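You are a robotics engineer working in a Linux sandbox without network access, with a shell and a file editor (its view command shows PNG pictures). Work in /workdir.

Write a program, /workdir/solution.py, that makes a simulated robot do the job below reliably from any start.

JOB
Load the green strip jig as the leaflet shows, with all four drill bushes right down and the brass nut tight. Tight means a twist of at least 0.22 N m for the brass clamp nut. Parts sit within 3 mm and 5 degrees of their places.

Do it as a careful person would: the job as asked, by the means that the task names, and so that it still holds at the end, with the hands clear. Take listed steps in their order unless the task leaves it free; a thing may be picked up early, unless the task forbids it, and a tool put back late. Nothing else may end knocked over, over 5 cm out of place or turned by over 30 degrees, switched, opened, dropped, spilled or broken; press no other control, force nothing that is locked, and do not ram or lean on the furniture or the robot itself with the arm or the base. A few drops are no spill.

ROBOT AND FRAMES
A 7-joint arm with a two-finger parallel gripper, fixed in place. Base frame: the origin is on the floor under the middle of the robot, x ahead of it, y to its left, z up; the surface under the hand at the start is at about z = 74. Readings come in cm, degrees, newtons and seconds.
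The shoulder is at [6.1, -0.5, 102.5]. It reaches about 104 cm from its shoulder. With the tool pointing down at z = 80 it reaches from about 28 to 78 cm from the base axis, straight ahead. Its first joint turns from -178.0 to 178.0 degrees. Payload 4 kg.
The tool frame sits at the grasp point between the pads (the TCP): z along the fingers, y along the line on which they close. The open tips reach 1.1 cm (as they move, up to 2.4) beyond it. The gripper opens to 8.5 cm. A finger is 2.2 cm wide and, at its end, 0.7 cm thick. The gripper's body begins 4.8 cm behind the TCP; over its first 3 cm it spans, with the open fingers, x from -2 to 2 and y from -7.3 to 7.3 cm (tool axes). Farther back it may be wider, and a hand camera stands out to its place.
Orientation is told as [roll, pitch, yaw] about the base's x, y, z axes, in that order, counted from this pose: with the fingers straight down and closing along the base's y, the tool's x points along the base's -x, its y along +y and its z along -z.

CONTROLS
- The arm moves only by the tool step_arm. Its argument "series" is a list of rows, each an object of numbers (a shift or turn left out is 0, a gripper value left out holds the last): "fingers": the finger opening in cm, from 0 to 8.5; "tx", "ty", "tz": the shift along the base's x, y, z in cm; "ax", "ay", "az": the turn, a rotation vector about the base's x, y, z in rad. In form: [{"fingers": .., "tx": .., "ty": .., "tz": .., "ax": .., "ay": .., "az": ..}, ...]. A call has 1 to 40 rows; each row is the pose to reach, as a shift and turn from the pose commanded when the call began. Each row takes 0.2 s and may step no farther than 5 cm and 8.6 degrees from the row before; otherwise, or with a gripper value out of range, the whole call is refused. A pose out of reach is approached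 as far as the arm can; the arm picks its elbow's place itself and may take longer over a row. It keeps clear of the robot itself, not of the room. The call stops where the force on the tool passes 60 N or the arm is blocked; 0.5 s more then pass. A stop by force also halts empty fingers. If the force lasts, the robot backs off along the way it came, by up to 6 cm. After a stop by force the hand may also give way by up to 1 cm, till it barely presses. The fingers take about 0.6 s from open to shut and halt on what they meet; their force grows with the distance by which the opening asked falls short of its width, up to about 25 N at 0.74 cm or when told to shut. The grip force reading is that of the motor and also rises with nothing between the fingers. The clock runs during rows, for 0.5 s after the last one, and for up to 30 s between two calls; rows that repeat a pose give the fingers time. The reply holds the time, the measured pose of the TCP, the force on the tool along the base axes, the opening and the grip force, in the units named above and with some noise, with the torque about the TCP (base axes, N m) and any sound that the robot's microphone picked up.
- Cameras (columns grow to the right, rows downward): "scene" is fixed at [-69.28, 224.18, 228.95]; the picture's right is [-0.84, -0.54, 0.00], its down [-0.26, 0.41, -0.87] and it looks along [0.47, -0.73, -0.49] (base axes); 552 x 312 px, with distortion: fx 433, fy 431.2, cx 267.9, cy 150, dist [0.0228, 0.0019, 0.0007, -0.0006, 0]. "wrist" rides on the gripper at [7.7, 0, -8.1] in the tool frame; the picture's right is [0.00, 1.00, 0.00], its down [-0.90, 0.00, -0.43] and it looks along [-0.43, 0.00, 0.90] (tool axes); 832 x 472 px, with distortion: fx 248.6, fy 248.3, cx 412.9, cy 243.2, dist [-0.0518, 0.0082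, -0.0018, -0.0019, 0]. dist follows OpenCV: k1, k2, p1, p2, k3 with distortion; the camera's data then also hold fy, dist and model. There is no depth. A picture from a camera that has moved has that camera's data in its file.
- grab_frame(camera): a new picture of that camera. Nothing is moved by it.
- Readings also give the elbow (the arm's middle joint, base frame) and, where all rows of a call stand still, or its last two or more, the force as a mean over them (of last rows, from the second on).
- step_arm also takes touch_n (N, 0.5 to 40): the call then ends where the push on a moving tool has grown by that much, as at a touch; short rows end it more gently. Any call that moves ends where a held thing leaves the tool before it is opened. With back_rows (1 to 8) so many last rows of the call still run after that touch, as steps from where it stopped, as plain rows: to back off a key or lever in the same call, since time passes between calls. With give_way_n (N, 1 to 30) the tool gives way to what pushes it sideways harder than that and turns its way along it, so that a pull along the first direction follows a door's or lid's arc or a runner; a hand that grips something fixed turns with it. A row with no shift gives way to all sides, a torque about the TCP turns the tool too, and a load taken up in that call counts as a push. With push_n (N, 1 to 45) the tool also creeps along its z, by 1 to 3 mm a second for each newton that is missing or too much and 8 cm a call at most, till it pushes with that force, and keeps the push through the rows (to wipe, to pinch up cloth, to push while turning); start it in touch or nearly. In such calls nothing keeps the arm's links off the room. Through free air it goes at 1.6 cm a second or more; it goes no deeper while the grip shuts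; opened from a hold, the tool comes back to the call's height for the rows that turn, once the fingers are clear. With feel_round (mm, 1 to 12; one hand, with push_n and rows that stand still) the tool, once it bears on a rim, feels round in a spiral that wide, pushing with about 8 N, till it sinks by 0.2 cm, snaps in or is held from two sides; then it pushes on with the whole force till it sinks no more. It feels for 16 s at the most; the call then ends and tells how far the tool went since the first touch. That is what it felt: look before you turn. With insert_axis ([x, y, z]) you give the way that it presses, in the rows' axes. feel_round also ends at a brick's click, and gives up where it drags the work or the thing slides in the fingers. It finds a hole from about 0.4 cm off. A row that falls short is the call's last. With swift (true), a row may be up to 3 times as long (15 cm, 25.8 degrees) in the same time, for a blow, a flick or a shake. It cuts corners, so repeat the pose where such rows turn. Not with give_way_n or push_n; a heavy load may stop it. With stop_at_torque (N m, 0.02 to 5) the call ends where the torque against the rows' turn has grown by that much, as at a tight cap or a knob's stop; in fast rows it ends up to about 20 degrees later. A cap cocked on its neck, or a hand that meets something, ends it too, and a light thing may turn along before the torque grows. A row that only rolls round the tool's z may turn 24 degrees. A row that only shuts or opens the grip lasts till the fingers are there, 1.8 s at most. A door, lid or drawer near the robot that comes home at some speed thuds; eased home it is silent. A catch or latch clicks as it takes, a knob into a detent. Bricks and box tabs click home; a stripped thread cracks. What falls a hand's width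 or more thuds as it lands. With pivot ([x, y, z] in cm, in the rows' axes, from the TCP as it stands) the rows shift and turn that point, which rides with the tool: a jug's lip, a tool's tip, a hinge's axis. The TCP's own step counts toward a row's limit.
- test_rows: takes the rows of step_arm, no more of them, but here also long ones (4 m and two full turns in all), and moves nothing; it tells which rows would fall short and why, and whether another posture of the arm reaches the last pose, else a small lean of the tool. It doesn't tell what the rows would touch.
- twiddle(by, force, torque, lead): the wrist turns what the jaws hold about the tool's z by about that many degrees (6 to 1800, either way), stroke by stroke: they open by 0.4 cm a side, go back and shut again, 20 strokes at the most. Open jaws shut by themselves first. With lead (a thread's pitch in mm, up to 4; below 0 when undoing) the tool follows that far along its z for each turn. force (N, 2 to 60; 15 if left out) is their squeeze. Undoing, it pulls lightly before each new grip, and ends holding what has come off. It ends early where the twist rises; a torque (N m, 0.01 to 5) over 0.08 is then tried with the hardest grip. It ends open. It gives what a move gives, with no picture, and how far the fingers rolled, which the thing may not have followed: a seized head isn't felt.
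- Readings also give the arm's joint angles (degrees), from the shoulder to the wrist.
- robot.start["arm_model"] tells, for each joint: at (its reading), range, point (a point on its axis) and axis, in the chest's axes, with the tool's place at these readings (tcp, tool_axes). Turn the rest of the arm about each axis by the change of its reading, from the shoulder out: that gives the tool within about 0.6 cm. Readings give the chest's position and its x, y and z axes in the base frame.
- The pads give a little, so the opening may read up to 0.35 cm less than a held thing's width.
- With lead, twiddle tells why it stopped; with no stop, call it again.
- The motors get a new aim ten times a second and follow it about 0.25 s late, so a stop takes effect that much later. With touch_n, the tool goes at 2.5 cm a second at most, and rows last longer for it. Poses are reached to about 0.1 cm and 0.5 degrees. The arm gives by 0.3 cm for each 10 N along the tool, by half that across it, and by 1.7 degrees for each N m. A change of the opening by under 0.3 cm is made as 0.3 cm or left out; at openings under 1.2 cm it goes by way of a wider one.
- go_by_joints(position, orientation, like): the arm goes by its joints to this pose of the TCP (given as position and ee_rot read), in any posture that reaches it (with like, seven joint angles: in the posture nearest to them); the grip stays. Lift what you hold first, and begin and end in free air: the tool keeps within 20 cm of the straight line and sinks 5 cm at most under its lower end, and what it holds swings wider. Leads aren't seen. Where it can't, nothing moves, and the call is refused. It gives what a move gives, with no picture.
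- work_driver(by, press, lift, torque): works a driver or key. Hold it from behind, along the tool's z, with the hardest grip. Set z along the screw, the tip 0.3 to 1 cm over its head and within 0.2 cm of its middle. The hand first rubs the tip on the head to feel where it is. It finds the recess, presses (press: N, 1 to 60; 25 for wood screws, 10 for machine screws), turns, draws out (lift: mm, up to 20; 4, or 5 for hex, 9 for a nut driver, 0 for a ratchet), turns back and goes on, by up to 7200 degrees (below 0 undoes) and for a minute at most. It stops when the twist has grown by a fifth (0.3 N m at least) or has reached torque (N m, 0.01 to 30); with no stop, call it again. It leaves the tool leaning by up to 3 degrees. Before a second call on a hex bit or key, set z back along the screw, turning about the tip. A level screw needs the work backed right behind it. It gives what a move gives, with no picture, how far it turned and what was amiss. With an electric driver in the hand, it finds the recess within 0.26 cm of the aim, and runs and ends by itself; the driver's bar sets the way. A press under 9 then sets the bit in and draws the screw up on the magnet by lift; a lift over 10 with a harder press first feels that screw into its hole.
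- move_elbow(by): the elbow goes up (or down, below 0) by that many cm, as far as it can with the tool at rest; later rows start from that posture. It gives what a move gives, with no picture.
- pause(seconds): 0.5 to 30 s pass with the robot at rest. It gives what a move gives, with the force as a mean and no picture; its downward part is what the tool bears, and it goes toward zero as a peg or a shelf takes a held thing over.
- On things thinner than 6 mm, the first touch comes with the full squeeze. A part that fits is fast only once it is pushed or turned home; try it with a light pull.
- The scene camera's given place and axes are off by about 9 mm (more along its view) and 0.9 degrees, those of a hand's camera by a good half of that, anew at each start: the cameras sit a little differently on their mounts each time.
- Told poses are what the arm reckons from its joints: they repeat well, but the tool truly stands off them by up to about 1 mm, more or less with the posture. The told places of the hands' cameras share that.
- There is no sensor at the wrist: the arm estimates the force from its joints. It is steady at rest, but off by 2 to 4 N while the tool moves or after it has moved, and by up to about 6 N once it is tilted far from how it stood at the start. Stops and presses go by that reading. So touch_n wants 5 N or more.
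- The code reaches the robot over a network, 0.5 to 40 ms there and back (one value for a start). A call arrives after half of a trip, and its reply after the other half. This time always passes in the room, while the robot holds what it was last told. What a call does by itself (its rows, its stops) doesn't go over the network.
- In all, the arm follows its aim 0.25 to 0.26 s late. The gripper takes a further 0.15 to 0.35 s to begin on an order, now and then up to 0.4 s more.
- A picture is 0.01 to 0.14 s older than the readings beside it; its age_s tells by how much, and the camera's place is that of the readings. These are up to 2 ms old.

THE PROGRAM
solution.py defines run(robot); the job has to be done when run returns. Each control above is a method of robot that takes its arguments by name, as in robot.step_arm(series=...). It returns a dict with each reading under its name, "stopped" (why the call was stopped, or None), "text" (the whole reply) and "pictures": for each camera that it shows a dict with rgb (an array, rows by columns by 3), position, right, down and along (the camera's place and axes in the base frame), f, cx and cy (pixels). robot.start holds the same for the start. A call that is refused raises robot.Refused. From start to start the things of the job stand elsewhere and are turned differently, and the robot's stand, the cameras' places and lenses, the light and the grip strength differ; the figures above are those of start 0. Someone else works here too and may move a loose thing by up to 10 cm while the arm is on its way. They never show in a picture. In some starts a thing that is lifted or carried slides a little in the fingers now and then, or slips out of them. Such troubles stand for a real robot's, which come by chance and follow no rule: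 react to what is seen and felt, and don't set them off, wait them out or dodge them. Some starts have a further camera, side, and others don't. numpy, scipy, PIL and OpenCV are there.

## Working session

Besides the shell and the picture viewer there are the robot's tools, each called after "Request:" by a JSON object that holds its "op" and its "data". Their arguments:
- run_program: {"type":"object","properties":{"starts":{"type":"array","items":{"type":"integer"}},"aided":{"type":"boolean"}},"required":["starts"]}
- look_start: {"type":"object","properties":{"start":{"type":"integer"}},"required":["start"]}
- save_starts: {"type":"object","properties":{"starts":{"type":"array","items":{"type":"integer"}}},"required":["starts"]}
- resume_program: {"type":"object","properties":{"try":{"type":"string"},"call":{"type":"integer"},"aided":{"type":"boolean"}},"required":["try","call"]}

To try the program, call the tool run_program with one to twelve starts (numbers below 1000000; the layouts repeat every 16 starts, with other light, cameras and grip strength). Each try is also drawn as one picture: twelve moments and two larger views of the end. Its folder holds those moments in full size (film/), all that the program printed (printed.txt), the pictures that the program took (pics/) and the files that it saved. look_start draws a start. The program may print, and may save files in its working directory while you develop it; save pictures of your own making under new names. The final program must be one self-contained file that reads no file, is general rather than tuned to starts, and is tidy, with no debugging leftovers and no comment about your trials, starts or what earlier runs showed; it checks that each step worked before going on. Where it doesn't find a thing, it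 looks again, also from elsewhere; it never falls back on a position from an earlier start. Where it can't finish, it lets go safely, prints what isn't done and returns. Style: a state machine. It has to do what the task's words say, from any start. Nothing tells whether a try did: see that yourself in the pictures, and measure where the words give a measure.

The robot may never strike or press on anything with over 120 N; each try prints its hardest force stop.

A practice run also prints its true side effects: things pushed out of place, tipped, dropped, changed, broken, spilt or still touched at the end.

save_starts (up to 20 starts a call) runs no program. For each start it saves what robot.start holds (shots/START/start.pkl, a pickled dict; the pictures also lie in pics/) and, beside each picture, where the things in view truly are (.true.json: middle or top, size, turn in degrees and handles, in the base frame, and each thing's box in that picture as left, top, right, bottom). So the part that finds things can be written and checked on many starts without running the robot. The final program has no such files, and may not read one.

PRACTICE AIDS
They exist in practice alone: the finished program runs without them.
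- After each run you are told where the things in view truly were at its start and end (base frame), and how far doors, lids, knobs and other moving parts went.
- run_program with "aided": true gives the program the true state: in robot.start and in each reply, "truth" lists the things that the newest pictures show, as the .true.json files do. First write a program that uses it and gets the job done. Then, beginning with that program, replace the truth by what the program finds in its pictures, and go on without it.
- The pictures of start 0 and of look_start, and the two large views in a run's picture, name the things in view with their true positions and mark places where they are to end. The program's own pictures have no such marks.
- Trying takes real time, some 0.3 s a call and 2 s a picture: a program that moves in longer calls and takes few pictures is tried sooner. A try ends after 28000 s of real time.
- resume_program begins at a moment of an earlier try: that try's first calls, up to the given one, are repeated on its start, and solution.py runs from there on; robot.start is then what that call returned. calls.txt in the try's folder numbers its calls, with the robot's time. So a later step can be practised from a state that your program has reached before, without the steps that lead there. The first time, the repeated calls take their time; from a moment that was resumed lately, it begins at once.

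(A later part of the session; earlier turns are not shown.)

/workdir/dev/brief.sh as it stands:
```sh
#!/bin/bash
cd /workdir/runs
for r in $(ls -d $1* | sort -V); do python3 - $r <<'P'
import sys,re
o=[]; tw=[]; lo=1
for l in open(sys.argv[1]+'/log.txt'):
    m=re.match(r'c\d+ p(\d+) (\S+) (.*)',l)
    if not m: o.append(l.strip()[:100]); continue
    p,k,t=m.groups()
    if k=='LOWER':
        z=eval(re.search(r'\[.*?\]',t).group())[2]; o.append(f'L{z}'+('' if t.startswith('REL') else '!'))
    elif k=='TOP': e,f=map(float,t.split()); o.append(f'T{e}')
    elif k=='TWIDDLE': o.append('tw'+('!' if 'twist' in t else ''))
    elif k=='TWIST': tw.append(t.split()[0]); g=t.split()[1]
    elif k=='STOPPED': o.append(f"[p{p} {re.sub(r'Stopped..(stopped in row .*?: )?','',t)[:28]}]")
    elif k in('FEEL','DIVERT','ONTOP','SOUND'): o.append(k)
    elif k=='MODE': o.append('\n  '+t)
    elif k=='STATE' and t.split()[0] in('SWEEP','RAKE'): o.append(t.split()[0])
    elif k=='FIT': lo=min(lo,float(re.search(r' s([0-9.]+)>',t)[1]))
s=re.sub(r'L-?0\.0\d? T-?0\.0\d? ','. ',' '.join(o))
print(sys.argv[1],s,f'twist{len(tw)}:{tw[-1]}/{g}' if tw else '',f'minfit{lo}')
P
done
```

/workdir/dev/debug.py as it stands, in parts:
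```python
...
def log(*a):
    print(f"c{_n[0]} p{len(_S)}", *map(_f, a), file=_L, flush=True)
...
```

Request:
{"op": "run_program", "data": {"starts": [0,4,9,14], "aided": true}}

```text
start 0: the program ran to its end; ended at 1646 s after 728 calls; force stops 0; side effects: none; picture: runs/018_start0/film.png
truly, at the start (base frame, cm): steel wear strip middle [54.3, 31.0, 74.6], turned 28.0 degrees; blue bush plate middle [74.4, 45.5, 74.7], turned 19.0 degrees; large drill bush middle [56.0, -1.7, 75.3], turned -137.0 degrees; large drill bush middle [71.0, -15.2, 75.9], turned -90.0 degrees; small drill bush middle [65.3, -20.2, 75.3], turned -15.0 degrees; small drill bush middle [62.7, -28.0, 75.3], turned 170.0 degrees; clamp collar middle [80.5, -20.4, 74.7], turned 169.0 degrees; brass clamp nut middle [48.2, -20.1, 74.9], turned 122.0 degrees
truly, at the end (base frame, cm): steel wear strip middle [66.0, 10.0, 76.6], turned 90.0 degrees; blue bush plate middle [66.0, 10.0, 77.9], turned -90.0 degrees; large drill bush middle [66.0, 3.8, 78.5], turned 17.0 degrees; large drill bush middle [66.0, 16.2, 78.5], turned -1.0 degrees; small drill bush middle [66.0, 13.3, 78.5], turned 0.0 degrees; small drill bush middle [66.0, 6.7, 78.5], turned -101.0 degrees; clamp collar middle [66.0, 10.0, 79.3], turned -157.0 degrees; brass clamp nut middle [66.0, 10.0, 80.9], turned -67.0 degrees; leaflet middle [90.6, 11.8, 87.3], turned -99.0 degrees; drill bush block middle [71.0, -17.0, 74.9], turned -90.0 degrees
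The jig is loaded and the nut is tight.
899s cpu286 310MB 728c 193p RECOVER2x1 SEARCH2x1 RECOVER3x1 SEARCH3x3 LOWER3x3 RECOVER4x1 SEARCH4x1 RECOVER5x1 SEARCH5x2 LOWER5x2 RECOVER6x5 PRESS6x5 SEARCH6x1 SWEEP6x1 RECOVER7x1 SEARCH7x6 SWEEP7x2 LOWER7x3

start 4: the program ran to its end; ended at 983 s after 438 calls; force stops 0; side effects: none; picture: runs/018_start4/film.png
truly, at the start (base frame, cm): steel wear strip middle [45.9, 28.9, 74.6], turned 27.0 degrees; blue bush plate middle [65.6, 30.9, 74.7], turned -152.0 degrees; large drill bush middle [74.2, 1.2, 75.3], turned 75.0 degrees; large drill bush middle [73.7, -6.2, 75.3], turned 34.0 degrees; small drill bush middle [75.2, -23.0, 75.3], turned -31.0 degrees; small drill bush middle [59.3, -25.8, 75.3], turned -177.0 degrees; clamp collar middle [50.5, 7.3, 74.7], turned 82.0 degrees; brass clamp nut middle [41.0, -16.6, 74.9], turned -15.0 degrees; drill bush block middle [66.0, -22.0, 74.9], turned -90.0 degrees
truly, at the end (base frame, cm): steel wear strip middle [61.0, 5.0, 76.6], turned -90.0 degrees; blue bush plate middle [61.0, 5.0, 77.9], turned -90.0 degrees; large drill bush middle [61.0, -1.2, 78.6], turned 71.0 degrees; large drill bush middle [76.1, -6.7, 75.2], turned 77.0 degrees; small drill bush middle [75.2, -23.0, 75.3], turned -31.0 degrees; small drill bush middle [59.3, -25.8, 75.3], turned -177.0 degrees; clamp collar middle [50.5, 7.3, 74.7], turned 82.0 degrees; brass clamp nut middle [41.0, -16.6, 74.9], turned -15.0 degrees; leaflet middle [91.5, 4.6, 87.3], turned -91.0 degrees; drill bush block middle [66.0, -22.0, 74.9], turned -90.0 degrees
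Gave up at CHOOSE. Not done: put in the large bush; put in the large bush; put in the small bush; put in the small bush; put in the collar; put in the brass nut; tighten the nut.
778s cpu399 308MB 438c 168p RECOVER0x1 SEARCH0x1 RECOVER2x3 SEARCH2x16 SURVEY2x2 SWEEP2x2

start 9: the program ran to its end; ended at 1060 s after 408 calls; force stops 0; side effects: none; picture: runs/018_start9/film.png
truly, at the start (base frame, cm): steel wear strip middle [46.2, 1.4, 74.6], turned 67.0 degrees; blue bush plate middle [62.6, 41.7, 74.7], turned -75.0 degrees; large drill bush middle [69.4, -8.3, 75.3], turned -52.0 degrees; large drill bush middle [53.2, -13.8, 75.3], turned -129.0 degrees; small drill bush middle [62.7, -11.7, 75.3], turned 130.0 degrees; small drill bush middle [58.5, -16.9, 75.3], turned 93.0 degrees; clamp collar middle [69.2, 7.6, 74.7], turned 18.0 degrees; brass clamp nut middle [49.9, -25.4, 74.9], turned 155.0 degrees
truly, at the end (base frame, cm): steel wear strip middle [61.0, 5.0, 76.6], turned 90.0 degrees; blue bush plate middle [61.0, 4.9, 77.9], turned -90.0 degrees; large drill bush middle [61.0, -1.3, 78.5], turned -68.0 degrees; large drill bush middle [61.0, 11.1, 78.5], turned -45.0 degrees; small drill bush middle [61.0, 8.2, 78.5], turned -135.0 degrees; small drill bush middle [61.0, 1.6, 78.5], turned -171.0 degrees; clamp collar middle [61.0, 5.0, 79.3], turned 180.0 degrees; brass clamp nut middle [61.0, 5.0, 80.9], turned -77.0 degrees; leaflet middle [87.8, 5.7, 87.3], turned -74.0 degrees; drill bush block middle [66.0, -22.0, 74.9], turned -90.0 degrees
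The jig is loaded and the nut is tight.
599s cpu184 298MB 408c 82p RECOVER2x1 SEARCH2x1 RECOVER3x2 SEARCH3x2 RECOVER4x1 SEARCH4x1 RECOVER5x1 SEARCH5x1 RECOVER6x1 SEARCH6x1 RECOVER7x1 SEARCH7x1

start 14: the program ran to its end; ended at 1615 s after 711 calls; force stops 0; side effects: none; picture: runs/018_start14/film.png
truly, at the start (base frame, cm): steel wear strip middle [40.0, 22.4, 74.6], turned 101.0 degrees; blue bush plate middle [79.2, 21.5, 74.7], turned -98.0 degrees; large drill bush middle [75.2, -0.9, 75.3], turned 52.0 degrees; large drill bush middle [59.2, -6.4, 75.9], turned -115.0 degrees; small drill bush middle [70.7, -20.3, 75.3], turned 142.0 degrees; small drill bush middle [84.2, -10.4, 75.3], turned -157.0 degrees; clamp collar middle [79.0, 6.2, 74.7], turned 86.0 degrees; brass clamp nut middle [58.0, -21.2, 74.9], turned -149.0 degrees
truly, at the end (base frame, cm): steel wear strip middle [66.0, 15.0, 76.6], turned 90.0 degrees; blue bush plate middle [66.0, 15.0, 77.9], turned -90.0 degrees; large drill bush middle [66.0, 8.8, 78.5], turned 77.0 degrees; large drill bush middle [66.0, 21.2, 78.5], turned -30.0 degrees; small drill bush middle [66.1, 11.7, 78.5], turned -89.0 degrees; small drill bush middle [66.0, 18.3, 78.5], turned -67.0 degrees; clamp collar middle [66.1, 14.9, 79.3], turned 54.0 degrees; brass clamp nut middle [66.0, 15.0, 80.9], turned 33.0 degrees; leaflet middle [95.0, 20.6, 87.3], turned -91.0 degrees; drill bush block middle [58.4, -8.0, 74.9], turned -115.0 degrees
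The jig is loaded and the nut is tight.
900s cpu290 308MB 711c 193p RECOVER2x1 SEARCH2x1 RECOVER3x1 SEARCH3x1 RECOVER4x1 SEARCH4x1 RECOVER6x7 SEARCH6x10 SWEEP6x2 LOWER6x4 RECOVER7x1 SEARCH7x1
```

```bash
cd /workdir; dev/brief.sh 018; grep -E 'UPDATE' runs/018_start4/log.txt | sed -n '3p;5p;7p' | sed -E 's/<jig[^>]*>//; s/ y-?[0-9.]+ t0.0//g' | cut -c1-520; grep -E 'GRIP|AIM|STOPP|INJECT|HELD' runs/018_start4/log.txt | grep -v STATE | tail -14 | cut -c1-200
```

```text
018_start0 . L-0.13 T-0.05 
  bench . 
  jig ONTOP L-0.1 L0.09 . 
  jig L0.13 T0.01 
  jig SOUND L-0.17 L0.12 [p77 the arm fell short')] [p77 the arm fell short')] [p77 the arm fell short')] [p77 the arm fell short')] T0.0 
  jig ONTOP SWEEP ONTOP L0.11 T-0.08 
  jig ONTOP SWEEP ONTOP L0.04 L-0.04 SWEEP L0.16 T0.02 tw T-0.43 tw T-0.47 tw! T-0.17 twist5:0.50/24.60 minfit0.33
018_start4 [p17 something has moved')] . . 
  bench [p33 the held thing left the tool] [p40 the part slipped out')] SWEEP SWEEP  minfit0.46
018_start9 L0.13 T0.12 L0.08 T0.12 
  block ONTOP L0.06 T0.17 [p33 the held thing left the tool] ONTOP 
  bench ONTOP L0.25 T0.11 
  block ONTOP L0.02 T0.11 
  bench L0.11 T0.13 
  jig . 
  bench L0.02 T0.14 tw T-0.23 tw T-0.37 tw! T-0.0 twist1:0.50/42.60 minfit0.31
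018_start14 L0.1 T0.02 . 
  jig ONTOP . 
  jig ONTOP . 
  jig ONTOP L-0.12 T0.09 
  bench . 
  jig ONTOP SWEEP ONTOP ONTOP [p70 it lies elsewhere')] [p76 it lies elsewhere')] [p82 it lies elsewhere')] [p88 it lies elsewhere')] [p106 it lies elsewhere')] SWEEP [p154 it lies elsewhere')] L-0.01 L-0.0 L-0.24 . 
  bench . tw T-0.32 tw T-0.38 tw! T-0.04 twist1:0.36/38.60 minfit0.39
c112 p31 UPDATE 74.09  [<collar [50.45, 7.36, 74.79] s0.75> <brass nut [41.03, -16.57, 74.99] s0.62> <bush block [66.02, -21.92, 75.04] s0.66> <large bush [74.19, 1.24, 75.39] s0.64> <small bush [75.23, -22.87, 75.39] s0.53> <small bush [59.36, -25.72, 75.39] s0.52> <large bush [76.03, -6.56, 75.28] y-13.3 t90.0 s0.43> <large bush [77.37, -6.88, 75.28] y167.3 t90.0 s0.34>] []
c154 p44 UPDATE 74.09  [<bush block [66.02, -21.92, 75.04] s0.66> <small bush [75.23, -22.87, 75.39] s0.53> <small bush [59.36, -25.72, 75.39] s0.52> <large bush [76.04, -6.58, 75.28] y-12.4 t90.0 s0.48> <large bush [77.39, -6.87, 75.28] y168.1 t90.0 s0.35> <collar [50.42, 7.38, 74.79] s0.72> <brass nut [40.99, -16.53, 74.99] s0.54>] []
c172 p52 UPDATE 74.09  [<collar [50.42, 7.38, 74.79] s0.72> <brass nut [40.99, -16.53, 74.99] s0.54> <bush block [66.01, -21.91, 75.04] s0.64> <small bush [75.23, -22.88, 75.39] s0.54> <small bush [59.37, -25.72, 75.39] s0.53> <large bush [76.04, -6.56, 75.28] y-12.5 t90.0 s0.47> <large bush [77.37, -6.86, 75.28] y167.7 t90.0 s0.34>] []
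c77 p24 HELD0 4.00 34.60
c79 p25 HELD1 0.51 [0.0, -0.0, 0.01][-0.0, -0.0, 0.0]
c89 p25 GRIP <large bush [73.61, -6.08, 75.39] y-0.3 t0.0 s0.61> [67.9, -5.13, 78.1, -70.2, 0.0] 4.19 0.30 True 0.00
c93 p26 AIM True <large bush [73.67, -6.09, 75.39] y-0.2 t0.0 s0.61> 0.69 [0.06, -0.01, 0.0]
c99 p27 HELD0 2.37 34.90
c102 p27 INJECT <large bush [73.68, -6.1, 79.89] y90.1 t0.0 s0.00>
c112 p31 GRIP <large bush [74.19, 1.24, 75.39] y0.1 t0.0 s0.64> [68.22, 1.05, 78.1, -15.99, 0.0] 4.19 0.30 True 0.00
c115 p32 AIM True <large bush [74.18, 1.27, 75.39] y0.1 t0.0 s0.64> 0.63 [-0.01, 0.03, 0.0]
c121 p33 STOPPED Stopped('stopped in row 6: the held thing left the tool; the commanded pose is now the measured one')
c132 p37 GRIP <large bush [74.29, 1.53, 75.39] y0.1 t0.0 s0.67> [68.33, 1.29, 78.1, -76.21, 0.0] 4.19 0.30 True 0.00
c135 p38 AIM True <large bush [74.33, 1.54, 75.39] y0.3 t0.0 s0.67> 0.66 [0.04, 0.01, 0.0]
c141 p39 HELD0 2.41 34.70
c143 p40 HELD1 0.40 [0.0, 0.0, 0.02][-0.0, -0.0, 0.0]
c144 p40 STOPPED Stopped('the part slipped out')
```

```bash
cd /workdir; cat > dev/ev.sh <<'E'
#!/bin/bash
# ev.sh run seatindex : events for one seat
python3 - $@ <<'P'
import sys,re
k=None; names={'0':'strip','1':'plate','2':'large','3':'large','4':'small','5':'small','6':'collar','7':'nut'}
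for l in open(f'/workdir/runs/{sys.argv[1]}/log.txt'):
    m=re.match(r'c\d+ p\d+ STATE (\w+) (\d)',l)
    if m: k=m[2]
    if k not in sys.argv[2].split(',') or (m and m[1] not in('SWEEP','SURVEY')): continue
    if 'UPDATE' in l: l=l.split(' UPDATE')[0]+' UPD '+' '.join(x for x in re.findall(r'<[^>]*>',l) if names.get(k,'nut') in x)+'\n'
    l=re.sub(r'; the commanded.*','',l)
    if l.split(' ',2)[2:]==['UPD \n'] or 'HELD0' in l: continue
    print(l[:190].rstrip())
P
E
chmod +x dev/ev.sh; dev/ev.sh 018_start0 5,6 | head -40; grep -E '^(26[0-9]|27[0-9]) ' runs/018_start0/moves.txt | head -0
```

```text
c256 p61 GRIP <small bush [54.55, 8.84, 75.02] y0.5 t90.0 s0.38> [50.04, 10.19, 76.72, -9.73, 0.0] 3.76 16.31 False 0.00
c259 p62 AIM True <small bush [54.53, 8.85, 75.02] y2.1 t90.0 s0.38> 0.42 [-0.02, 0.01, 0.0]
c264 p63 FIT <small bush [54.53, 8.83, 75.02] y-0.4 t90.0 s0.39> [0.01, -0.02, 0.0]
c265 p63 MODE jig
c267 p63 SOUND heard: thud
c268 p63 INJECT <small bush [63.15, 7.78, 83.84] y-61.2 t0.0 s0.00>
c278 p67 UPD <small bush [55.41, 7.89, 74.97] y3.5 t73.0 s0.39>
c278 p67 GRIP <small bush [55.41, 7.89, 74.97] y3.5 t73.0 s0.39> [50.84, 8.98, 76.84, -5.44, -8.0] 3.76 3.63 False 65.00
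c281 p68 AIM True <small bush [55.43, 7.87, 74.97] y6.0 t73.0 s0.39> 0.40 [0.02, -0.02, 0.0]
c286 p69 FIT <small bush [55.42, 7.77, 74.97] y9.5 t73.0 s0.38> [-0.02, -0.09, 0.0]
c289 p70 HELD1 0.36 [-0.06, 0.0, 0.03][-0.0, -0.0, 0.0]
c292 p70 LOWER RELEASE [0.05, 0.02, -0.17][0.0, -0.2, -0.1] [1.90 1.40 1.00]
c303 p74 UPD <small bush [51.09, 30.1, 75.34] y0.0 t0.0 s0.51>
c303 p74 GRIP <small bush [51.09, 30.1, 75.34] y0.0 t0.0 s0.51> [54.21, 33.72, 78.07, 11.31, 0.0] 3.76 0.26 True 0.00
c306 p75 AIM True <small bush [51.14, 30.11, 75.34] y0.0 t0.0 s0.51> 0.42 [0.05, 0.01, 0.0]
c311 p76 FIT <small bush [51.1, 30.11, 75.34] y-135.0 t0.0 s0.45> [-0.04, 0.0, 0.0]
c314 p77 HELD1 0.39 [-0.0, 0.0, -0.04][0.0, 0.0, -0.0]
c317 p77 LOWER RELEASE [0.01, -0.04, 0.12][-0.3, -0.1, 0.4] [-0.60 0.60 0.50]
c321 p77 STOPPED Stopped('the arm fell short')
c323 p77 STOPPED Stopped('the arm fell short')
c325 p77 STOPPED Stopped('the arm fell short')
c327 p77 STOPPED Stopped('the arm fell short')
c335 p77 TOP 0.00 3.20
c335 p77 GRIP <collar [80.42, -20.31, 74.74] y-0.1 t0.0 s0.62> [76.87, -15.26, 76.92, 0.2, 16.0] 4.60 2.27 True 16.00
c338 p78 AIM True <collar [80.4, -20.33, 74.74] y-0.1 t0.0 s0.62> 0.71 [-0.03, -0.02, 0.0]
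c343 p79 FIT <collar [80.4, -20.36, 74.74] y164.9 t0.0 s0.38> [0.0, -0.03, 0.0]
c344 p79 MODE jig
c347 p79 INJECT <collar [68.94, 13.56, 83.24] y-90.2 t0.0 s0.00>
c357 p83 ONTOP [collar]
c357 p83 STATE SWEEP 6 0
c366 p87 ONTOP [collar]
c375 p91 UPD <collar [79.57, 13.66, 74.74] y-0.0 t0.0 s0.65>
c375 p91 GRIP <collar [79.57, 13.66, 74.74] y-0.0 t0.0 s0.65> [74.7, 10.56, 76.84, 154.43, -8.0] 4.60 4.05 True -8.00
c378 p92 AIM True <collar [79.61, 13.7, 74.74] y-0.1 t0.0 s0.65> 0.57 [0.04, 0.05, 0.0]
c383 p93 FIT <collar [79.62, 13.7, 74.74] y-14.8 t0.0 s0.55> [0.02, -0.01, 0.0]
c386 p94 HELD1 0.57 [-0.01, 0.0, -0.08][0.0, 0.0, 0.0]
c389 p94 LOWER RELEASE [0.02, -0.01, 0.11][0.2, -0.2, -0.1] [-0.70 0.00 -0.30]
c396 p94 TOP -0.08 4.60
```

```bash
cd /workdir; ls; ls dev dev/src; wc -l dev/src/*.py; cat dev/build.sh
```

```text
dev
pics
runs
shots
solution.py
start0
dev:
R.pkl
a.log
b.log
base.py
brief.sh
build.sh
cal.pkl
cal1.py
cal2.py
cam.py
cfg.py
data.py
debug.py
ed.py
ev.sh
false.pkl
inject.py
jigs.pkl
leaf.pkl
m0.png
m004.npy
m1.png
m2.png
m3.png
meas.py
mont.py
obs004.pkl
scenes.pkl
seg.sh
sheet.py
slides.py
sol.py
src
survey_script.py
t1.py
t10.py
t11.py
t12.py
t13.py
t14.py
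t15.py
t16.py
t17.py
t18.py
t19.py
t2.log
t2.py
t3.py
t4.py
t5.py
t6.py
t7.py
t8.py
t9.py
t_cal.py
v.png
v2.png
x1.py
x2.py

dev/src:
00_head.py
10_geometry.py
20_things.py
30_pictures.py
40_finding.py
50_scene.py
60_arm.py
70_planning.py
80_job.py
   21 dev/src/00_head.py
  221 dev/src/10_geometry.py
   69 dev/src/20_things.py
  172 dev/src/30_pictures.py
  270 dev/src/40_finding.py
  128 dev/src/50_scene.py
  138 dev/src/60_arm.py
  214 dev/src/70_planning.py
  419 dev/src/80_job.py
 1652 total
#!/bin/bash
# build.sh [extra files...]  -> solution.py ; always dev/sol.py without extras
cd /workdir/dev; cat src/*.py > sol.py; cat src/*.py "$@" > ../solution.py
```

```bash
cd /workdir/dev/src; cat 00_head.py 10_geometry.py 20_things.py 30_pictures.py
```

```text
"""Load the green strip jig as its leaflet shows and tighten the brass nut.

Lengths are in cm, angles in degrees, forces in N and twists in N m.  A pose is
a 4 x 4 matrix.  The frame of a thing has its origin in the middle of its foot,
x along its length and z up, as the thing sits in the loaded jig.
"""

import contextlib
import copy
import functools
import itertools
from collections import Counter
from dataclasses import dataclass, replace
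from enum import Enum, auto

import cv2
import numpy as np
from scipy import fft, ndimage
from scipy.optimize import least_squares
from scipy.spatial.transform import Rotation


# ---------------------------------------------------------------- geometry

UP = np.array([0.0, 0.0, 1.0])
BEVEL = 0.035    # how far inside a sharp rim the edge of a chamfered one is seen


def shift(x=0.0, y=0.0, z=0.0):
    pose = np.eye(4)
    pose[:3, 3] = x, y, z
    return pose


def turn(axis, degrees):
    pose = np.eye(4)
    pose[:3, :3] = Rotation.from_euler(axis, degrees, degrees=True).as_matrix()
    return pose


def nudge(step):
    """The pose made of a shift and a rotation vector (rad)."""
    pose = shift(*step[:3])
    pose[:3, :3] = Rotation.from_rotvec(step[3:6]).as_matrix()
    return pose


def inverse(pose):
    return np.linalg.inv(pose)


def carry(pose, points):
    return np.asarray(points, float) @ pose[:3, :3].T + pose[:3, 3]


def origin(pose):
    return pose[:3, 3].copy()


def bearing(vector):
    return float(np.degrees(np.arctan2(vector[1], vector[0])))


def toward(degrees):
    return np.array([np.cos(np.radians(degrees)), np.sin(np.radians(degrees)), 0.0])


def wrap(degrees, period=360.0):
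    return (degrees + period / 2) % period - period / 2


def angle_between(a, b):
    return float(np.degrees(np.arctan2(np.linalg.norm(np.cross(a, b)), np.dot(a, b))))


def spread(low, high, spacing, least=2):
    """The middles of equal pieces, about `spacing` long, of an interval."""
    count = max(least, int(round((high - low) / spacing)))
    return low + (np.arange(count) + 0.5) * (high - low) / count


def ring(x, y, radius, z, spacing):
    """Points on a level circle, each followed by its tangent."""
    a = spread(0, 2 * np.pi, spacing / radius, 12)
    cos, sin = np.cos(a), np.sin(a)
    return np.column_stack([x + radius * cos, y + radius * sin, z + 0 * a, -sin, cos, 0 * a])


@dataclass(frozen=True)
class Box:
    low: tuple
    high: tuple

    def edges(self, eye, spacing):
        """Points on the edges, each followed by its tangent."""
        rows = []
        for along in range(3):
            first, second = (along + 1) % 3, (along + 2) % 3
            run = spread(self.low[along], self.high[along], spacing)
            for a, b in itertools.product((self.low, self.high), repeat=2):
                edge = np.zeros((len(run), 6))
                edge[:, along], edge[:, first], edge[:, second] = run, a[first], b[second]
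                edge[:, 3 + along] = 1
                rows.append(edge)
        return np.vstack(rows)

    def crossing(self, points, rays, skin):
        """Where lines `points + t * rays` enter and leave, as values of t."""
        a = (np.add(self.low, skin) - points) / rays
        b = (np.subtract(self.high, skin) - points) / rays
        return np.minimum(a, b).max(1), np.maximum(a, b).min(1)

    def distance(self, points):
        over = np.maximum(np.subtract(self.low, points), np.subtract(points, self.high))
        return np.linalg.norm(np.maximum(over, 0), axis=-1) + np.minimum(over.max(-1), 0)

    def surface(self, spacing):
        runs = [np.linspace(a, b, int(np.ceil((b - a) / spacing)) + 1) for a, b in zip(self.low, self.high)]
        points = np.stack(np.meshgrid(*runs), -1).reshape(-1, 3)
        return points[self.distance(points) > -1e-6]


@dataclass(frozen=True)
class Rod:
    x: float
    y: float
    radius: float
    bottom: float
    top: float

    def edges(self, eye, spacing):
        """Points on both rims and on the outline as seen from `eye`, with tangents."""
        rows = [ring(self.x, self.y, self.radius - BEVEL, z, spacing) for z in (self.bottom + BEVEL, self.top - BEVEL)]
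        offset = eye[:2] - (self.x, self.y)
        if np.hypot(*offset) > 3 * self.radius:
            half = np.degrees(np.arccos(self.radius / np.hypot(*offset)))
            run = spread(self.bottom, self.top, spacing)
            for side in (-half, half):
                edge = np.zeros((len(run), 6))
                edge[:, :3] = (self.x, self.y, 0) + self.radius * toward(bearing(offset) + side)
                edge[:, 2], edge[:, 5] = run, 1
                rows.append(edge)
        return np.vstack(rows)

    def crossing(self, points, rays, skin):
        """Where lines `points + t * rays` enter and leave, as values of t."""
        offset, run = points[:, :2] - (self.x, self.y), rays[:, :2]
        square = (run * run).sum(1)
        middle = -(offset * run).sum(1) / square
        spare = middle ** 2 - ((offset * offset).sum(1) - (self.radius - skin) ** 2) / square
        half = np.sign(spare) * np.sqrt(np.abs(spare))
        a, b = (self.bottom + skin - points[:, 2]) / rays[:, 2], (self.top - skin - points[:, 2]) / rays[:, 2]
        return np.maximum(middle - half, np.minimum(a, b)), np.minimum(middle + half, np.maximum(a, b))

    def distance(self, points):
        out = np.hypot(points[..., 0] - self.x, points[..., 1] - self.y) - self.radius
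        over = np.maximum(self.bottom - points[..., 2], points[..., 2] - self.top)
        return np.hypot(np.maximum(out, 0), np.maximum(over, 0)) + np.minimum(np.maximum(out, over), 0)

    def surface(self, spacing):
        levels = np.linspace(self.bottom, self.top, int(np.ceil((self.top - self.bottom) / spacing)) + 1)
        rims = [ring(self.x, self.y, self.radius, z, spacing)[:, :3] for z in levels]
        return np.vstack(rims + [[self.x, self.y, self.bottom], [self.x, self.y, self.top]])


def slab(length, width, bottom, top):
    return Box((-length / 2, -width / 2, bottom), (length / 2, width / 2, top))


class Shape:
    """Boxes and rods, with through holes given as (x, diameter)."""

    def __init__(self, name, solids, holes=(), spacing=0.25):
        self.name, self.solids, self.holes, self.spacing = name, solids, holes, spacing
        self.surface = np.vstack([solid.surface(max(spacing, 0.4)) for solid in solids])
        self.length, self.width, self.height = np.ptp(self.surface, axis=0)
        self.middle = (self.surface.min(0) + self.surface.max(0)) / 2
        self.radius = np.linalg.norm(self.surface - self.middle, axis=1).max()
        self.round = all(isinstance(solid, Rod) for solid in solids)
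        self.rims = [ring(x, 0, diameter / 2, z, min(spacing, 0.25)) for x, diameter in holes for z in (0, self.height)]

    def hides(self, points, eye, skin=BEVEL + 0.01):
        """Which points lie behind the shape as seen from `eye` (all in its own frame)."""
        rays = eye - points
        rays[np.abs(rays) < 1e-9] = 1e-9
        hidden = np.zeros(len(points), bool)
        for solid in self.solids:
            enter, leave = solid.crossing(points, rays, skin)
            hidden |= (enter < leave) & (leave > 0) & (enter < 1)
        return hidden

    def outline(self, eye):
        """The edge points that can be seen from `eye`, and their tangents."""
        edges = np.vstack([solid.edges(eye, self.spacing) for solid in self.solids] + self.rims)
        edges = edges[~self.hides(edges[:, :3], eye)]
        return edges[:, :3], edges[:, 3:]

    def distance(self, points):
        return np.min([solid.distance(points) for solid in self.solids], axis=0)


@dataclass(eq=False)
class Thing:
    """A shape at a pose; the score (0 to 1) tells how well pictures bore that out."""

    shape: Shape
    pose: np.ndarray
    score: float = 0.0

    @property
    def middle(self):
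        return carry(self.pose, self.shape.middle)

    @property
    def axis(self):
        return self.pose[:3, 2]

    @property
    def tilt(self):
        return angle_between(self.axis, UP)

    @property
    def surface(self):
        return carry(self.pose, self.shape.surface)

    def upside_down(self):
        return Thing(self.shape, self.pose @ shift(z=self.shape.height) @ turn("x", 180))

    def distance(self, points):
        return self.shape.distance(carry(inverse(self.pose), points))

    def gap_to(self, other):
        return min(self.distance(other.surface).min(), other.distance(self.surface).min())

    def overlaps(self, other):
        apart = np.linalg.norm(self.middle - other.middle)
        return apart < 0.6 or (apart < self.shape.radius + other.shape.radius and self.gap_to(other) < -0.25)

    def hides(self, points, eye):
        back = inverse(self.pose)
        return self.shape.hides(carry(back, points), carry(back, eye))


# ---------------------------------------------------------------- the things of the job, and the hand

BOTH = (-1, 1)
STRIP = Shape("steel strip", [slab(15, 4, 0, 1.2)], [(0, 1.85)], 0.4)
PLATE = Shape("blue plate", [slab(21.2, 4, 0, 1.4)],
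              [(0, 1.15)] + [(s * x, d) for s in BOTH for x, d in ((3.3, 1.25), (6.2, 1.65), (9.2, 1.3))], 0.4)
LARGE = Shape("large bush", [Rod(0, 0, 1.2, 1.4, 2.6), Rod(0, 0, 0.8, 0, 1.4)], [(0, 1.0)], 0.2)
SMALL = Shape("small bush", [Rod(0, 0, 1.0, 1.4, 2.6), Rod(0, 0, 0.6, 0, 1.4)], [(0, 0.5)], 0.2)
COLLAR = Shape("collar", [Rod(0, 0, 1.4, 0, 1.4)], [(0, 1.12)], 0.2)
NUT = Shape("brass nut", [Rod(0, 0, 1.7, 0.6, 1.8), Rod(0, 0, 1.1, 0, 0.6)], [(0, 1.0)], 0.2)
BLOCK = Shape("bush block", [slab(15, 4.4, 0, 1.9)], [(-5.4, 1.7), (-1.8, 1.7), (1.8, 1.3), (5.4, 1.3)], 0.4)
JIG = Shape("jig", [slab(24.5, 8.7, 0, 2.0), Rod(0, 0, 0.5, 2.0, 7.6)]
            + [Rod(s * 9.2, 0, 0.6, 2.0, 5.8) for s in BOTH]
            + [Rod(s * 5.5, t * 2.45, 0.4, 2.0, 2.7) for s in BOTH for t in BOTH]
            + [Rod(s * 11.6, t * 3.63, 0.5, 2.0, 2.4) for s in BOTH for t in BOTH], spacing=0.4)
LEAFLET = Shape("leaflet", [slab(0.2, 42, 0, 29.7)], spacing=1.0)
LEAFLET_STAND = shift(z=0.3) @ turn("y", 29)
BLOCK_FLOOR = 0.6    # height of the bottom of the block's holes

# The tilts at which each part can come to rest.
RESTS = {STRIP: (0,), PLATE: (0,), LARGE: (0, 180, 90, 73), SMALL: (0, 180, 90, 73),
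         COLLAR: (0, 90), NUT: (0, 180, 90, 45)}


@dataclass(frozen=True, eq=False)
class Seat:
    """A part's place along the jig, and the heights of its foot there and where it starts to go in."""

    shape: Shape
    along: float
    foot: float
    entry: float


# In the leaflet's order.  The nut drops over the stud's plain end to where the thread takes it.
SEATS = (Seat(STRIP, 0, 2.0, 7.6), Seat(PLATE, 0, 3.2, 7.6),
         Seat(LARGE, -6.2, 3.2, 4.6), Seat(LARGE, 6.2, 3.2, 4.6),
         Seat(SMALL, -3.3, 3.2, 4.6), Seat(SMALL, 3.3, 3.2, 4.6),
         Seat(COLLAR, 0, 4.6, 7.6), Seat(NUT, 0, 6.85, 7.6))
NUT_DOWN = 6.0       # height of the nut's foot when it bears on the collar
THREAD_LEAD = 0.15

FULL_OPENING = 8.5
PAD = 1.1            # half the width of a finger


def finger_tip(opening):
    """How far the finger tips reach beyond the TCP."""
    return np.sqrt(5.7 ** 2 - (opening / 2 - 0.5) ** 2) - 3.2


def finger_boxes(opening):
    """Pad, back, root, links and palm on both sides of the gripper, in the tool's frame."""
    tip, half = finger_tip(opening), opening / 2
    one = [(PAD, half, half + 0.75, tip - 3.75, tip),
           (0.8, half, half + 1.45, tip - 3.75, tip - 1.5),
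           (1.35, half - 0.1, half + 2.0, tip - 5.2, tip - 3.75),
           (2.0, half - 0.3, half + 3.05, -7.8, tip - 5.2),
           (2.0, 0.0, half + 3.05, -7.8, -4.8)]
    return [Box((-x, min(s * a, s * b), z0), (x, max(s * a, s * b), z1)) for x, a, b, z0, z1 in one for s in BOTH]


@functools.cache
def hand_shape(opening):
    """The fingers, the camera and the wrist, the last two drawn a little too large."""
    rest = [Box((3.0, -5.0, -12.0), (10.5, 5.0, -6.5)), Rod(0, 0, 4.8, -20.0, -7.8), Rod(0, 0, 6.0, -37.0, -20.0)]
    return Shape("hand", finger_boxes(opening) + rest, spacing=3.0)


# ---------------------------------------------------------------- pictures

EDGE_CONTRAST = 0.035    # slope of the log colour, per pixel, that counts as half an edge


def edge_tensor(tones):
    """The sums over the colours of gx * gx, gx * gy and gy * gy."""
    gx = cv2.Scharr(tones, cv2.CV_32F, 1, 0, scale=1 / 32)
    gy = cv2.Scharr(tones, cv2.CV_32F, 0, 1, scale=1 / 32)
    total = np.ones((1, 3), np.float32)
    return [cv2.transform(product, total) for product in (gx * gx, gx * gy, gy * gy)]


def sample(image, pixels):
    pixels = np.asarray(pixels, np.float32)
    return cv2.remap(image, pixels[..., 0], pixels[..., 1], cv2.INTER_LINEAR, borderMode=cv2.BORDER_REPLICATE)


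class Shot:
    """A picture of the hand's camera, freed of distortion, with the tool's pose."""

    def __init__(self, picture, tool, opening, mount=None):
        self.tool, self.opening = tool, opening
        self.lens = np.array([[picture["f"], 0, picture["cx"]],
                              [0, picture.get("fy", picture["f"]), picture["cy"]], [0, 0, 1.0]])
        rgb = np.ascontiguousarray(picture["rgb"], np.uint8)
        self.size = rgb.shape[1::-1]
        maps = cv2.initUndistortRectifyMap(self.lens, np.array(picture.get("dist", [0.0] * 5), float),
                                           None, self.lens, self.size, cv2.CV_32FC1)
        self.rgb = cv2.remap(rgb, *maps, cv2.INTER_CUBIC, borderMode=cv2.BORDER_REPLICATE)
        self.tensor = cv2.merge(edge_tensor(self.tones))
        # The told axes of the camera, set at the TCP; the mount leads from there to the camera.
        self.stem = shift(*origin(tool))
        self.stem[:3, :3] = Rotation.from_matrix(
            np.column_stack([picture["right"], picture["down"], picture["along"]])).as_matrix()
        self.mount_at(shift(*carry(inverse(self.stem), picture["position"])) if mount is None else mount)

    @property
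    def tones(self):
        """Brightness, redness (red against blue) and greenness, on a log scale."""
        logs = np.log(cv2.GaussianBlur(self.rgb.astype(np.float32), (0, 0), 0.6) + 20)
        return cv2.transform(logs, np.float32([[0.3, 0.5, 0.2], [1, 0, -1], [-0.5, 1, -0.5]]))

    def mount_at(self, mount):
        self.mount = mount
        self.camera = self.stem @ mount
        self.eye = origin(self.camera)
        self.matrix = self.lens @ inverse(self.camera)[:3]
        self.clear = self._clear_of_fingers()

    def _clear_of_fingers(self):
        mask = np.zeros(self.size[::-1], np.uint8)
        mask[3:-3, 3:-3] = 1
        for box in finger_boxes(self.opening):
            self._blank(mask, carry(self.tool, box.surface(5)))
        return cv2.erode(mask, np.ones((5, 5), np.uint8))

    def _blank(self, mask, points):
        points = points[(points - self.eye) @ self.camera[:3, 2] > 0.5]
        if len(points):
            cv2.fillConvexPoly(mask, cv2.convexHull(self.pixels(points).round().astype(np.int32)), 0)

    def clear_of(self, things):
        """The pixels that show neither the fingers nor any of these things."""
        mask = self.clear.copy()
        for thing in things:
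            for solid in thing.shape.solids:
                self._blank(mask, carry(thing.pose, solid.surface(3)))
        return cv2.erode(mask, np.ones((5, 5), np.uint8))

    def pixels(self, points):
        rays = points @ self.matrix[:, :3].T + self.matrix[:, 3]
        return rays[..., :2] / np.maximum(rays[..., 2:], 1e-3)

    def shows(self, points):
        column, row = np.clip(self.pixels(points), 0, np.subtract(self.size, 1)).round().astype(int).T
        return (self.clear[row, column] > 0) & ((points - self.eye) @ self.camera[:3, 2] > 1)

    def flatten(self, image, grid, z, without=()):
        """The image as it falls on the level plane at height z, and where that is valid."""
        warp = self.matrix @ np.array([[grid.step, 0, grid.low[0]], [0, grid.step, grid.low[1]], [0, 0, z], [0, 0, 1]])
        flat = cv2.warpPerspective(image, warp, grid.size, flags=cv2.INTER_LINEAR | cv2.WARP_INVERSE_MAP,
                                   borderMode=cv2.BORDER_REPLICATE)
        valid = cv2.warpPerspective(self.clear_of(without), warp, grid.size,
                                    flags=cv2.INTER_NEAREST | cv2.WARP_INVERSE_MAP)
        return flat, (valid > 0) & (warp[2, 0] * grid.columns + warp[2, 1] * grid.rows + warp[2, 2] > 1)


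class Grid:
    """A map of the bench as seen from above: columns run along x, rows along y."""

    def __init__(self, low, high, step):
        self.low, self.step = np.array(low[:2], float), step
        self.size = tuple(int(n) for n in np.ceil((np.array(high[:2]) - self.low) / step))
        self.columns = np.arange(self.size[0], dtype=np.float32)[None]
        self.rows = np.arange(self.size[1], dtype=np.float32)[:, None]

    def points(self, cells, z):
        cells = np.asarray(cells, float)
        return np.concatenate([self.low + self.step * cells, np.full(cells.shape[:-1] + (1,), z)], -1)

    def cells(self, points):
        return (np.asarray(points)[..., :2] - self.low) / self.step

    def holds(self, point):
        return bool(np.all((self.cells(point) > 0) & (self.cells(point) < self.size)))

    def away_from(self, point):
        column, row = self.cells(point).astype(np.float32)
        return np.hypot(self.columns - column, self.rows - row) * np.float32(self.step)


def match_grain(shots, bench, coarse):
    """Patches of the bench top that two shots share: both shots' indices and camera rays."""
    eyes = np.array([shot.eye for shot in shots])
    grid = Grid(eyes.min(0) - 30, eyes.max(0) + 30, 0.11)
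    maps = []
    for shot in shots:
        flat, valid = shot.flatten(np.ascontiguousarray(shot.tones[..., 0]), grid, bench)
        grain = cv2.GaussianBlur(flat, (0, 0), 0.8) - cv2.GaussianBlur(flat, (0, 0), 6)
        valid &= grid.away_from(shot.eye) < 1.2 * (shot.eye[2] - bench)
        maps.append((np.clip(grain * 600 + 128, 0, 255).astype(np.uint8),
                     cv2.erode(valid.astype(np.uint8), np.ones((35, 35), np.uint8), borderValue=0)))
    pairs, cells = [], []
    for i, j in itertools.combinations(range(len(shots)), 2):
        left, top, width, height = cv2.boundingRect(maps[i][1] & maps[j][1])
        if min(width, height) < 60:
            continue
        window = np.s_[top - 17:top + height + 17, left - 17:left + width + 17]
        first, second = maps[i][0][window].copy(), maps[j][0][window].copy()
        here = cv2.goodFeaturesToTrack(first, 60, 0.005, 20, mask=maps[i][1][window] & maps[j][1][window], blockSize=13)
        if here is None:
            continue
        there, tracked, _ = cv2.calcOpticalFlowPyrLK(first, second, here, None, winSize=(25, 25), maxLevel=2 * coarse)
        for a, b in zip(here[tracked > 0], there[tracked > 0]):
            if np.abs(a - b).max() < (30 if coarse else 3):
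                patches = (cv2.getRectSubPix(first, (25, 25), a.tolist()),
                           cv2.getRectSubPix(second, (25, 25), np.clip(b, 0, (width + 33, height + 33)).tolist()))
                if cv2.matchTemplate(*patches, cv2.TM_CCOEFF_NORMED)[0, 0] > 0.8:
                    pairs.append((i, j))
                    cells.append(np.array([a, b]) + (left - 17, top - 17))
    pairs = np.array(pairs, int).reshape(-1, 2)
    points = grid.points(np.reshape(cells, (-1, 2, 2)), bench)
    axes = np.array([shot.camera[:3, :3] for shot in shots])
    return pairs, np.einsum("npij,npi->npj", axes[pairs], points - eyes[pairs])


def calibrate(shots, bench):
    """Find the camera's true mount and the bench's height from the grain of the wood.

    The shots are given the new mount.  Returns the height, or None if too little matched.
    """
    told, stems = shots[0].mount, np.array([shot.stem for shot in shots])
    guess = np.zeros(7)
    for coarse in (True, True, False):
        pairs, rays = match_grain(shots, bench + guess[6], coarse)
        if len(pairs) < 80:
            return None

        def gaps(values):
            cameras = (stems @ told @ nudge(values))[pairs]
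            world, eyes = np.einsum("npij,npj->npi", cameras[..., :3, :3], rays), cameras[..., :3, 3]
            hits = eyes + world * (bench + values[6] - eyes[..., 2:]) / world[..., 2:]
            return (hits[:, 0, :2] - hits[:, 1, :2]).ravel()

        for scale in (0.15, 0.03):
            guess = least_squares(gaps, guess, loss="cauchy", f_scale=scale).x
        for shot in shots:
            shot.mount_at(told @ nudge(guess))
    return bench + guess[6] if np.median(np.abs(gaps(guess))) < 0.1 else None
```

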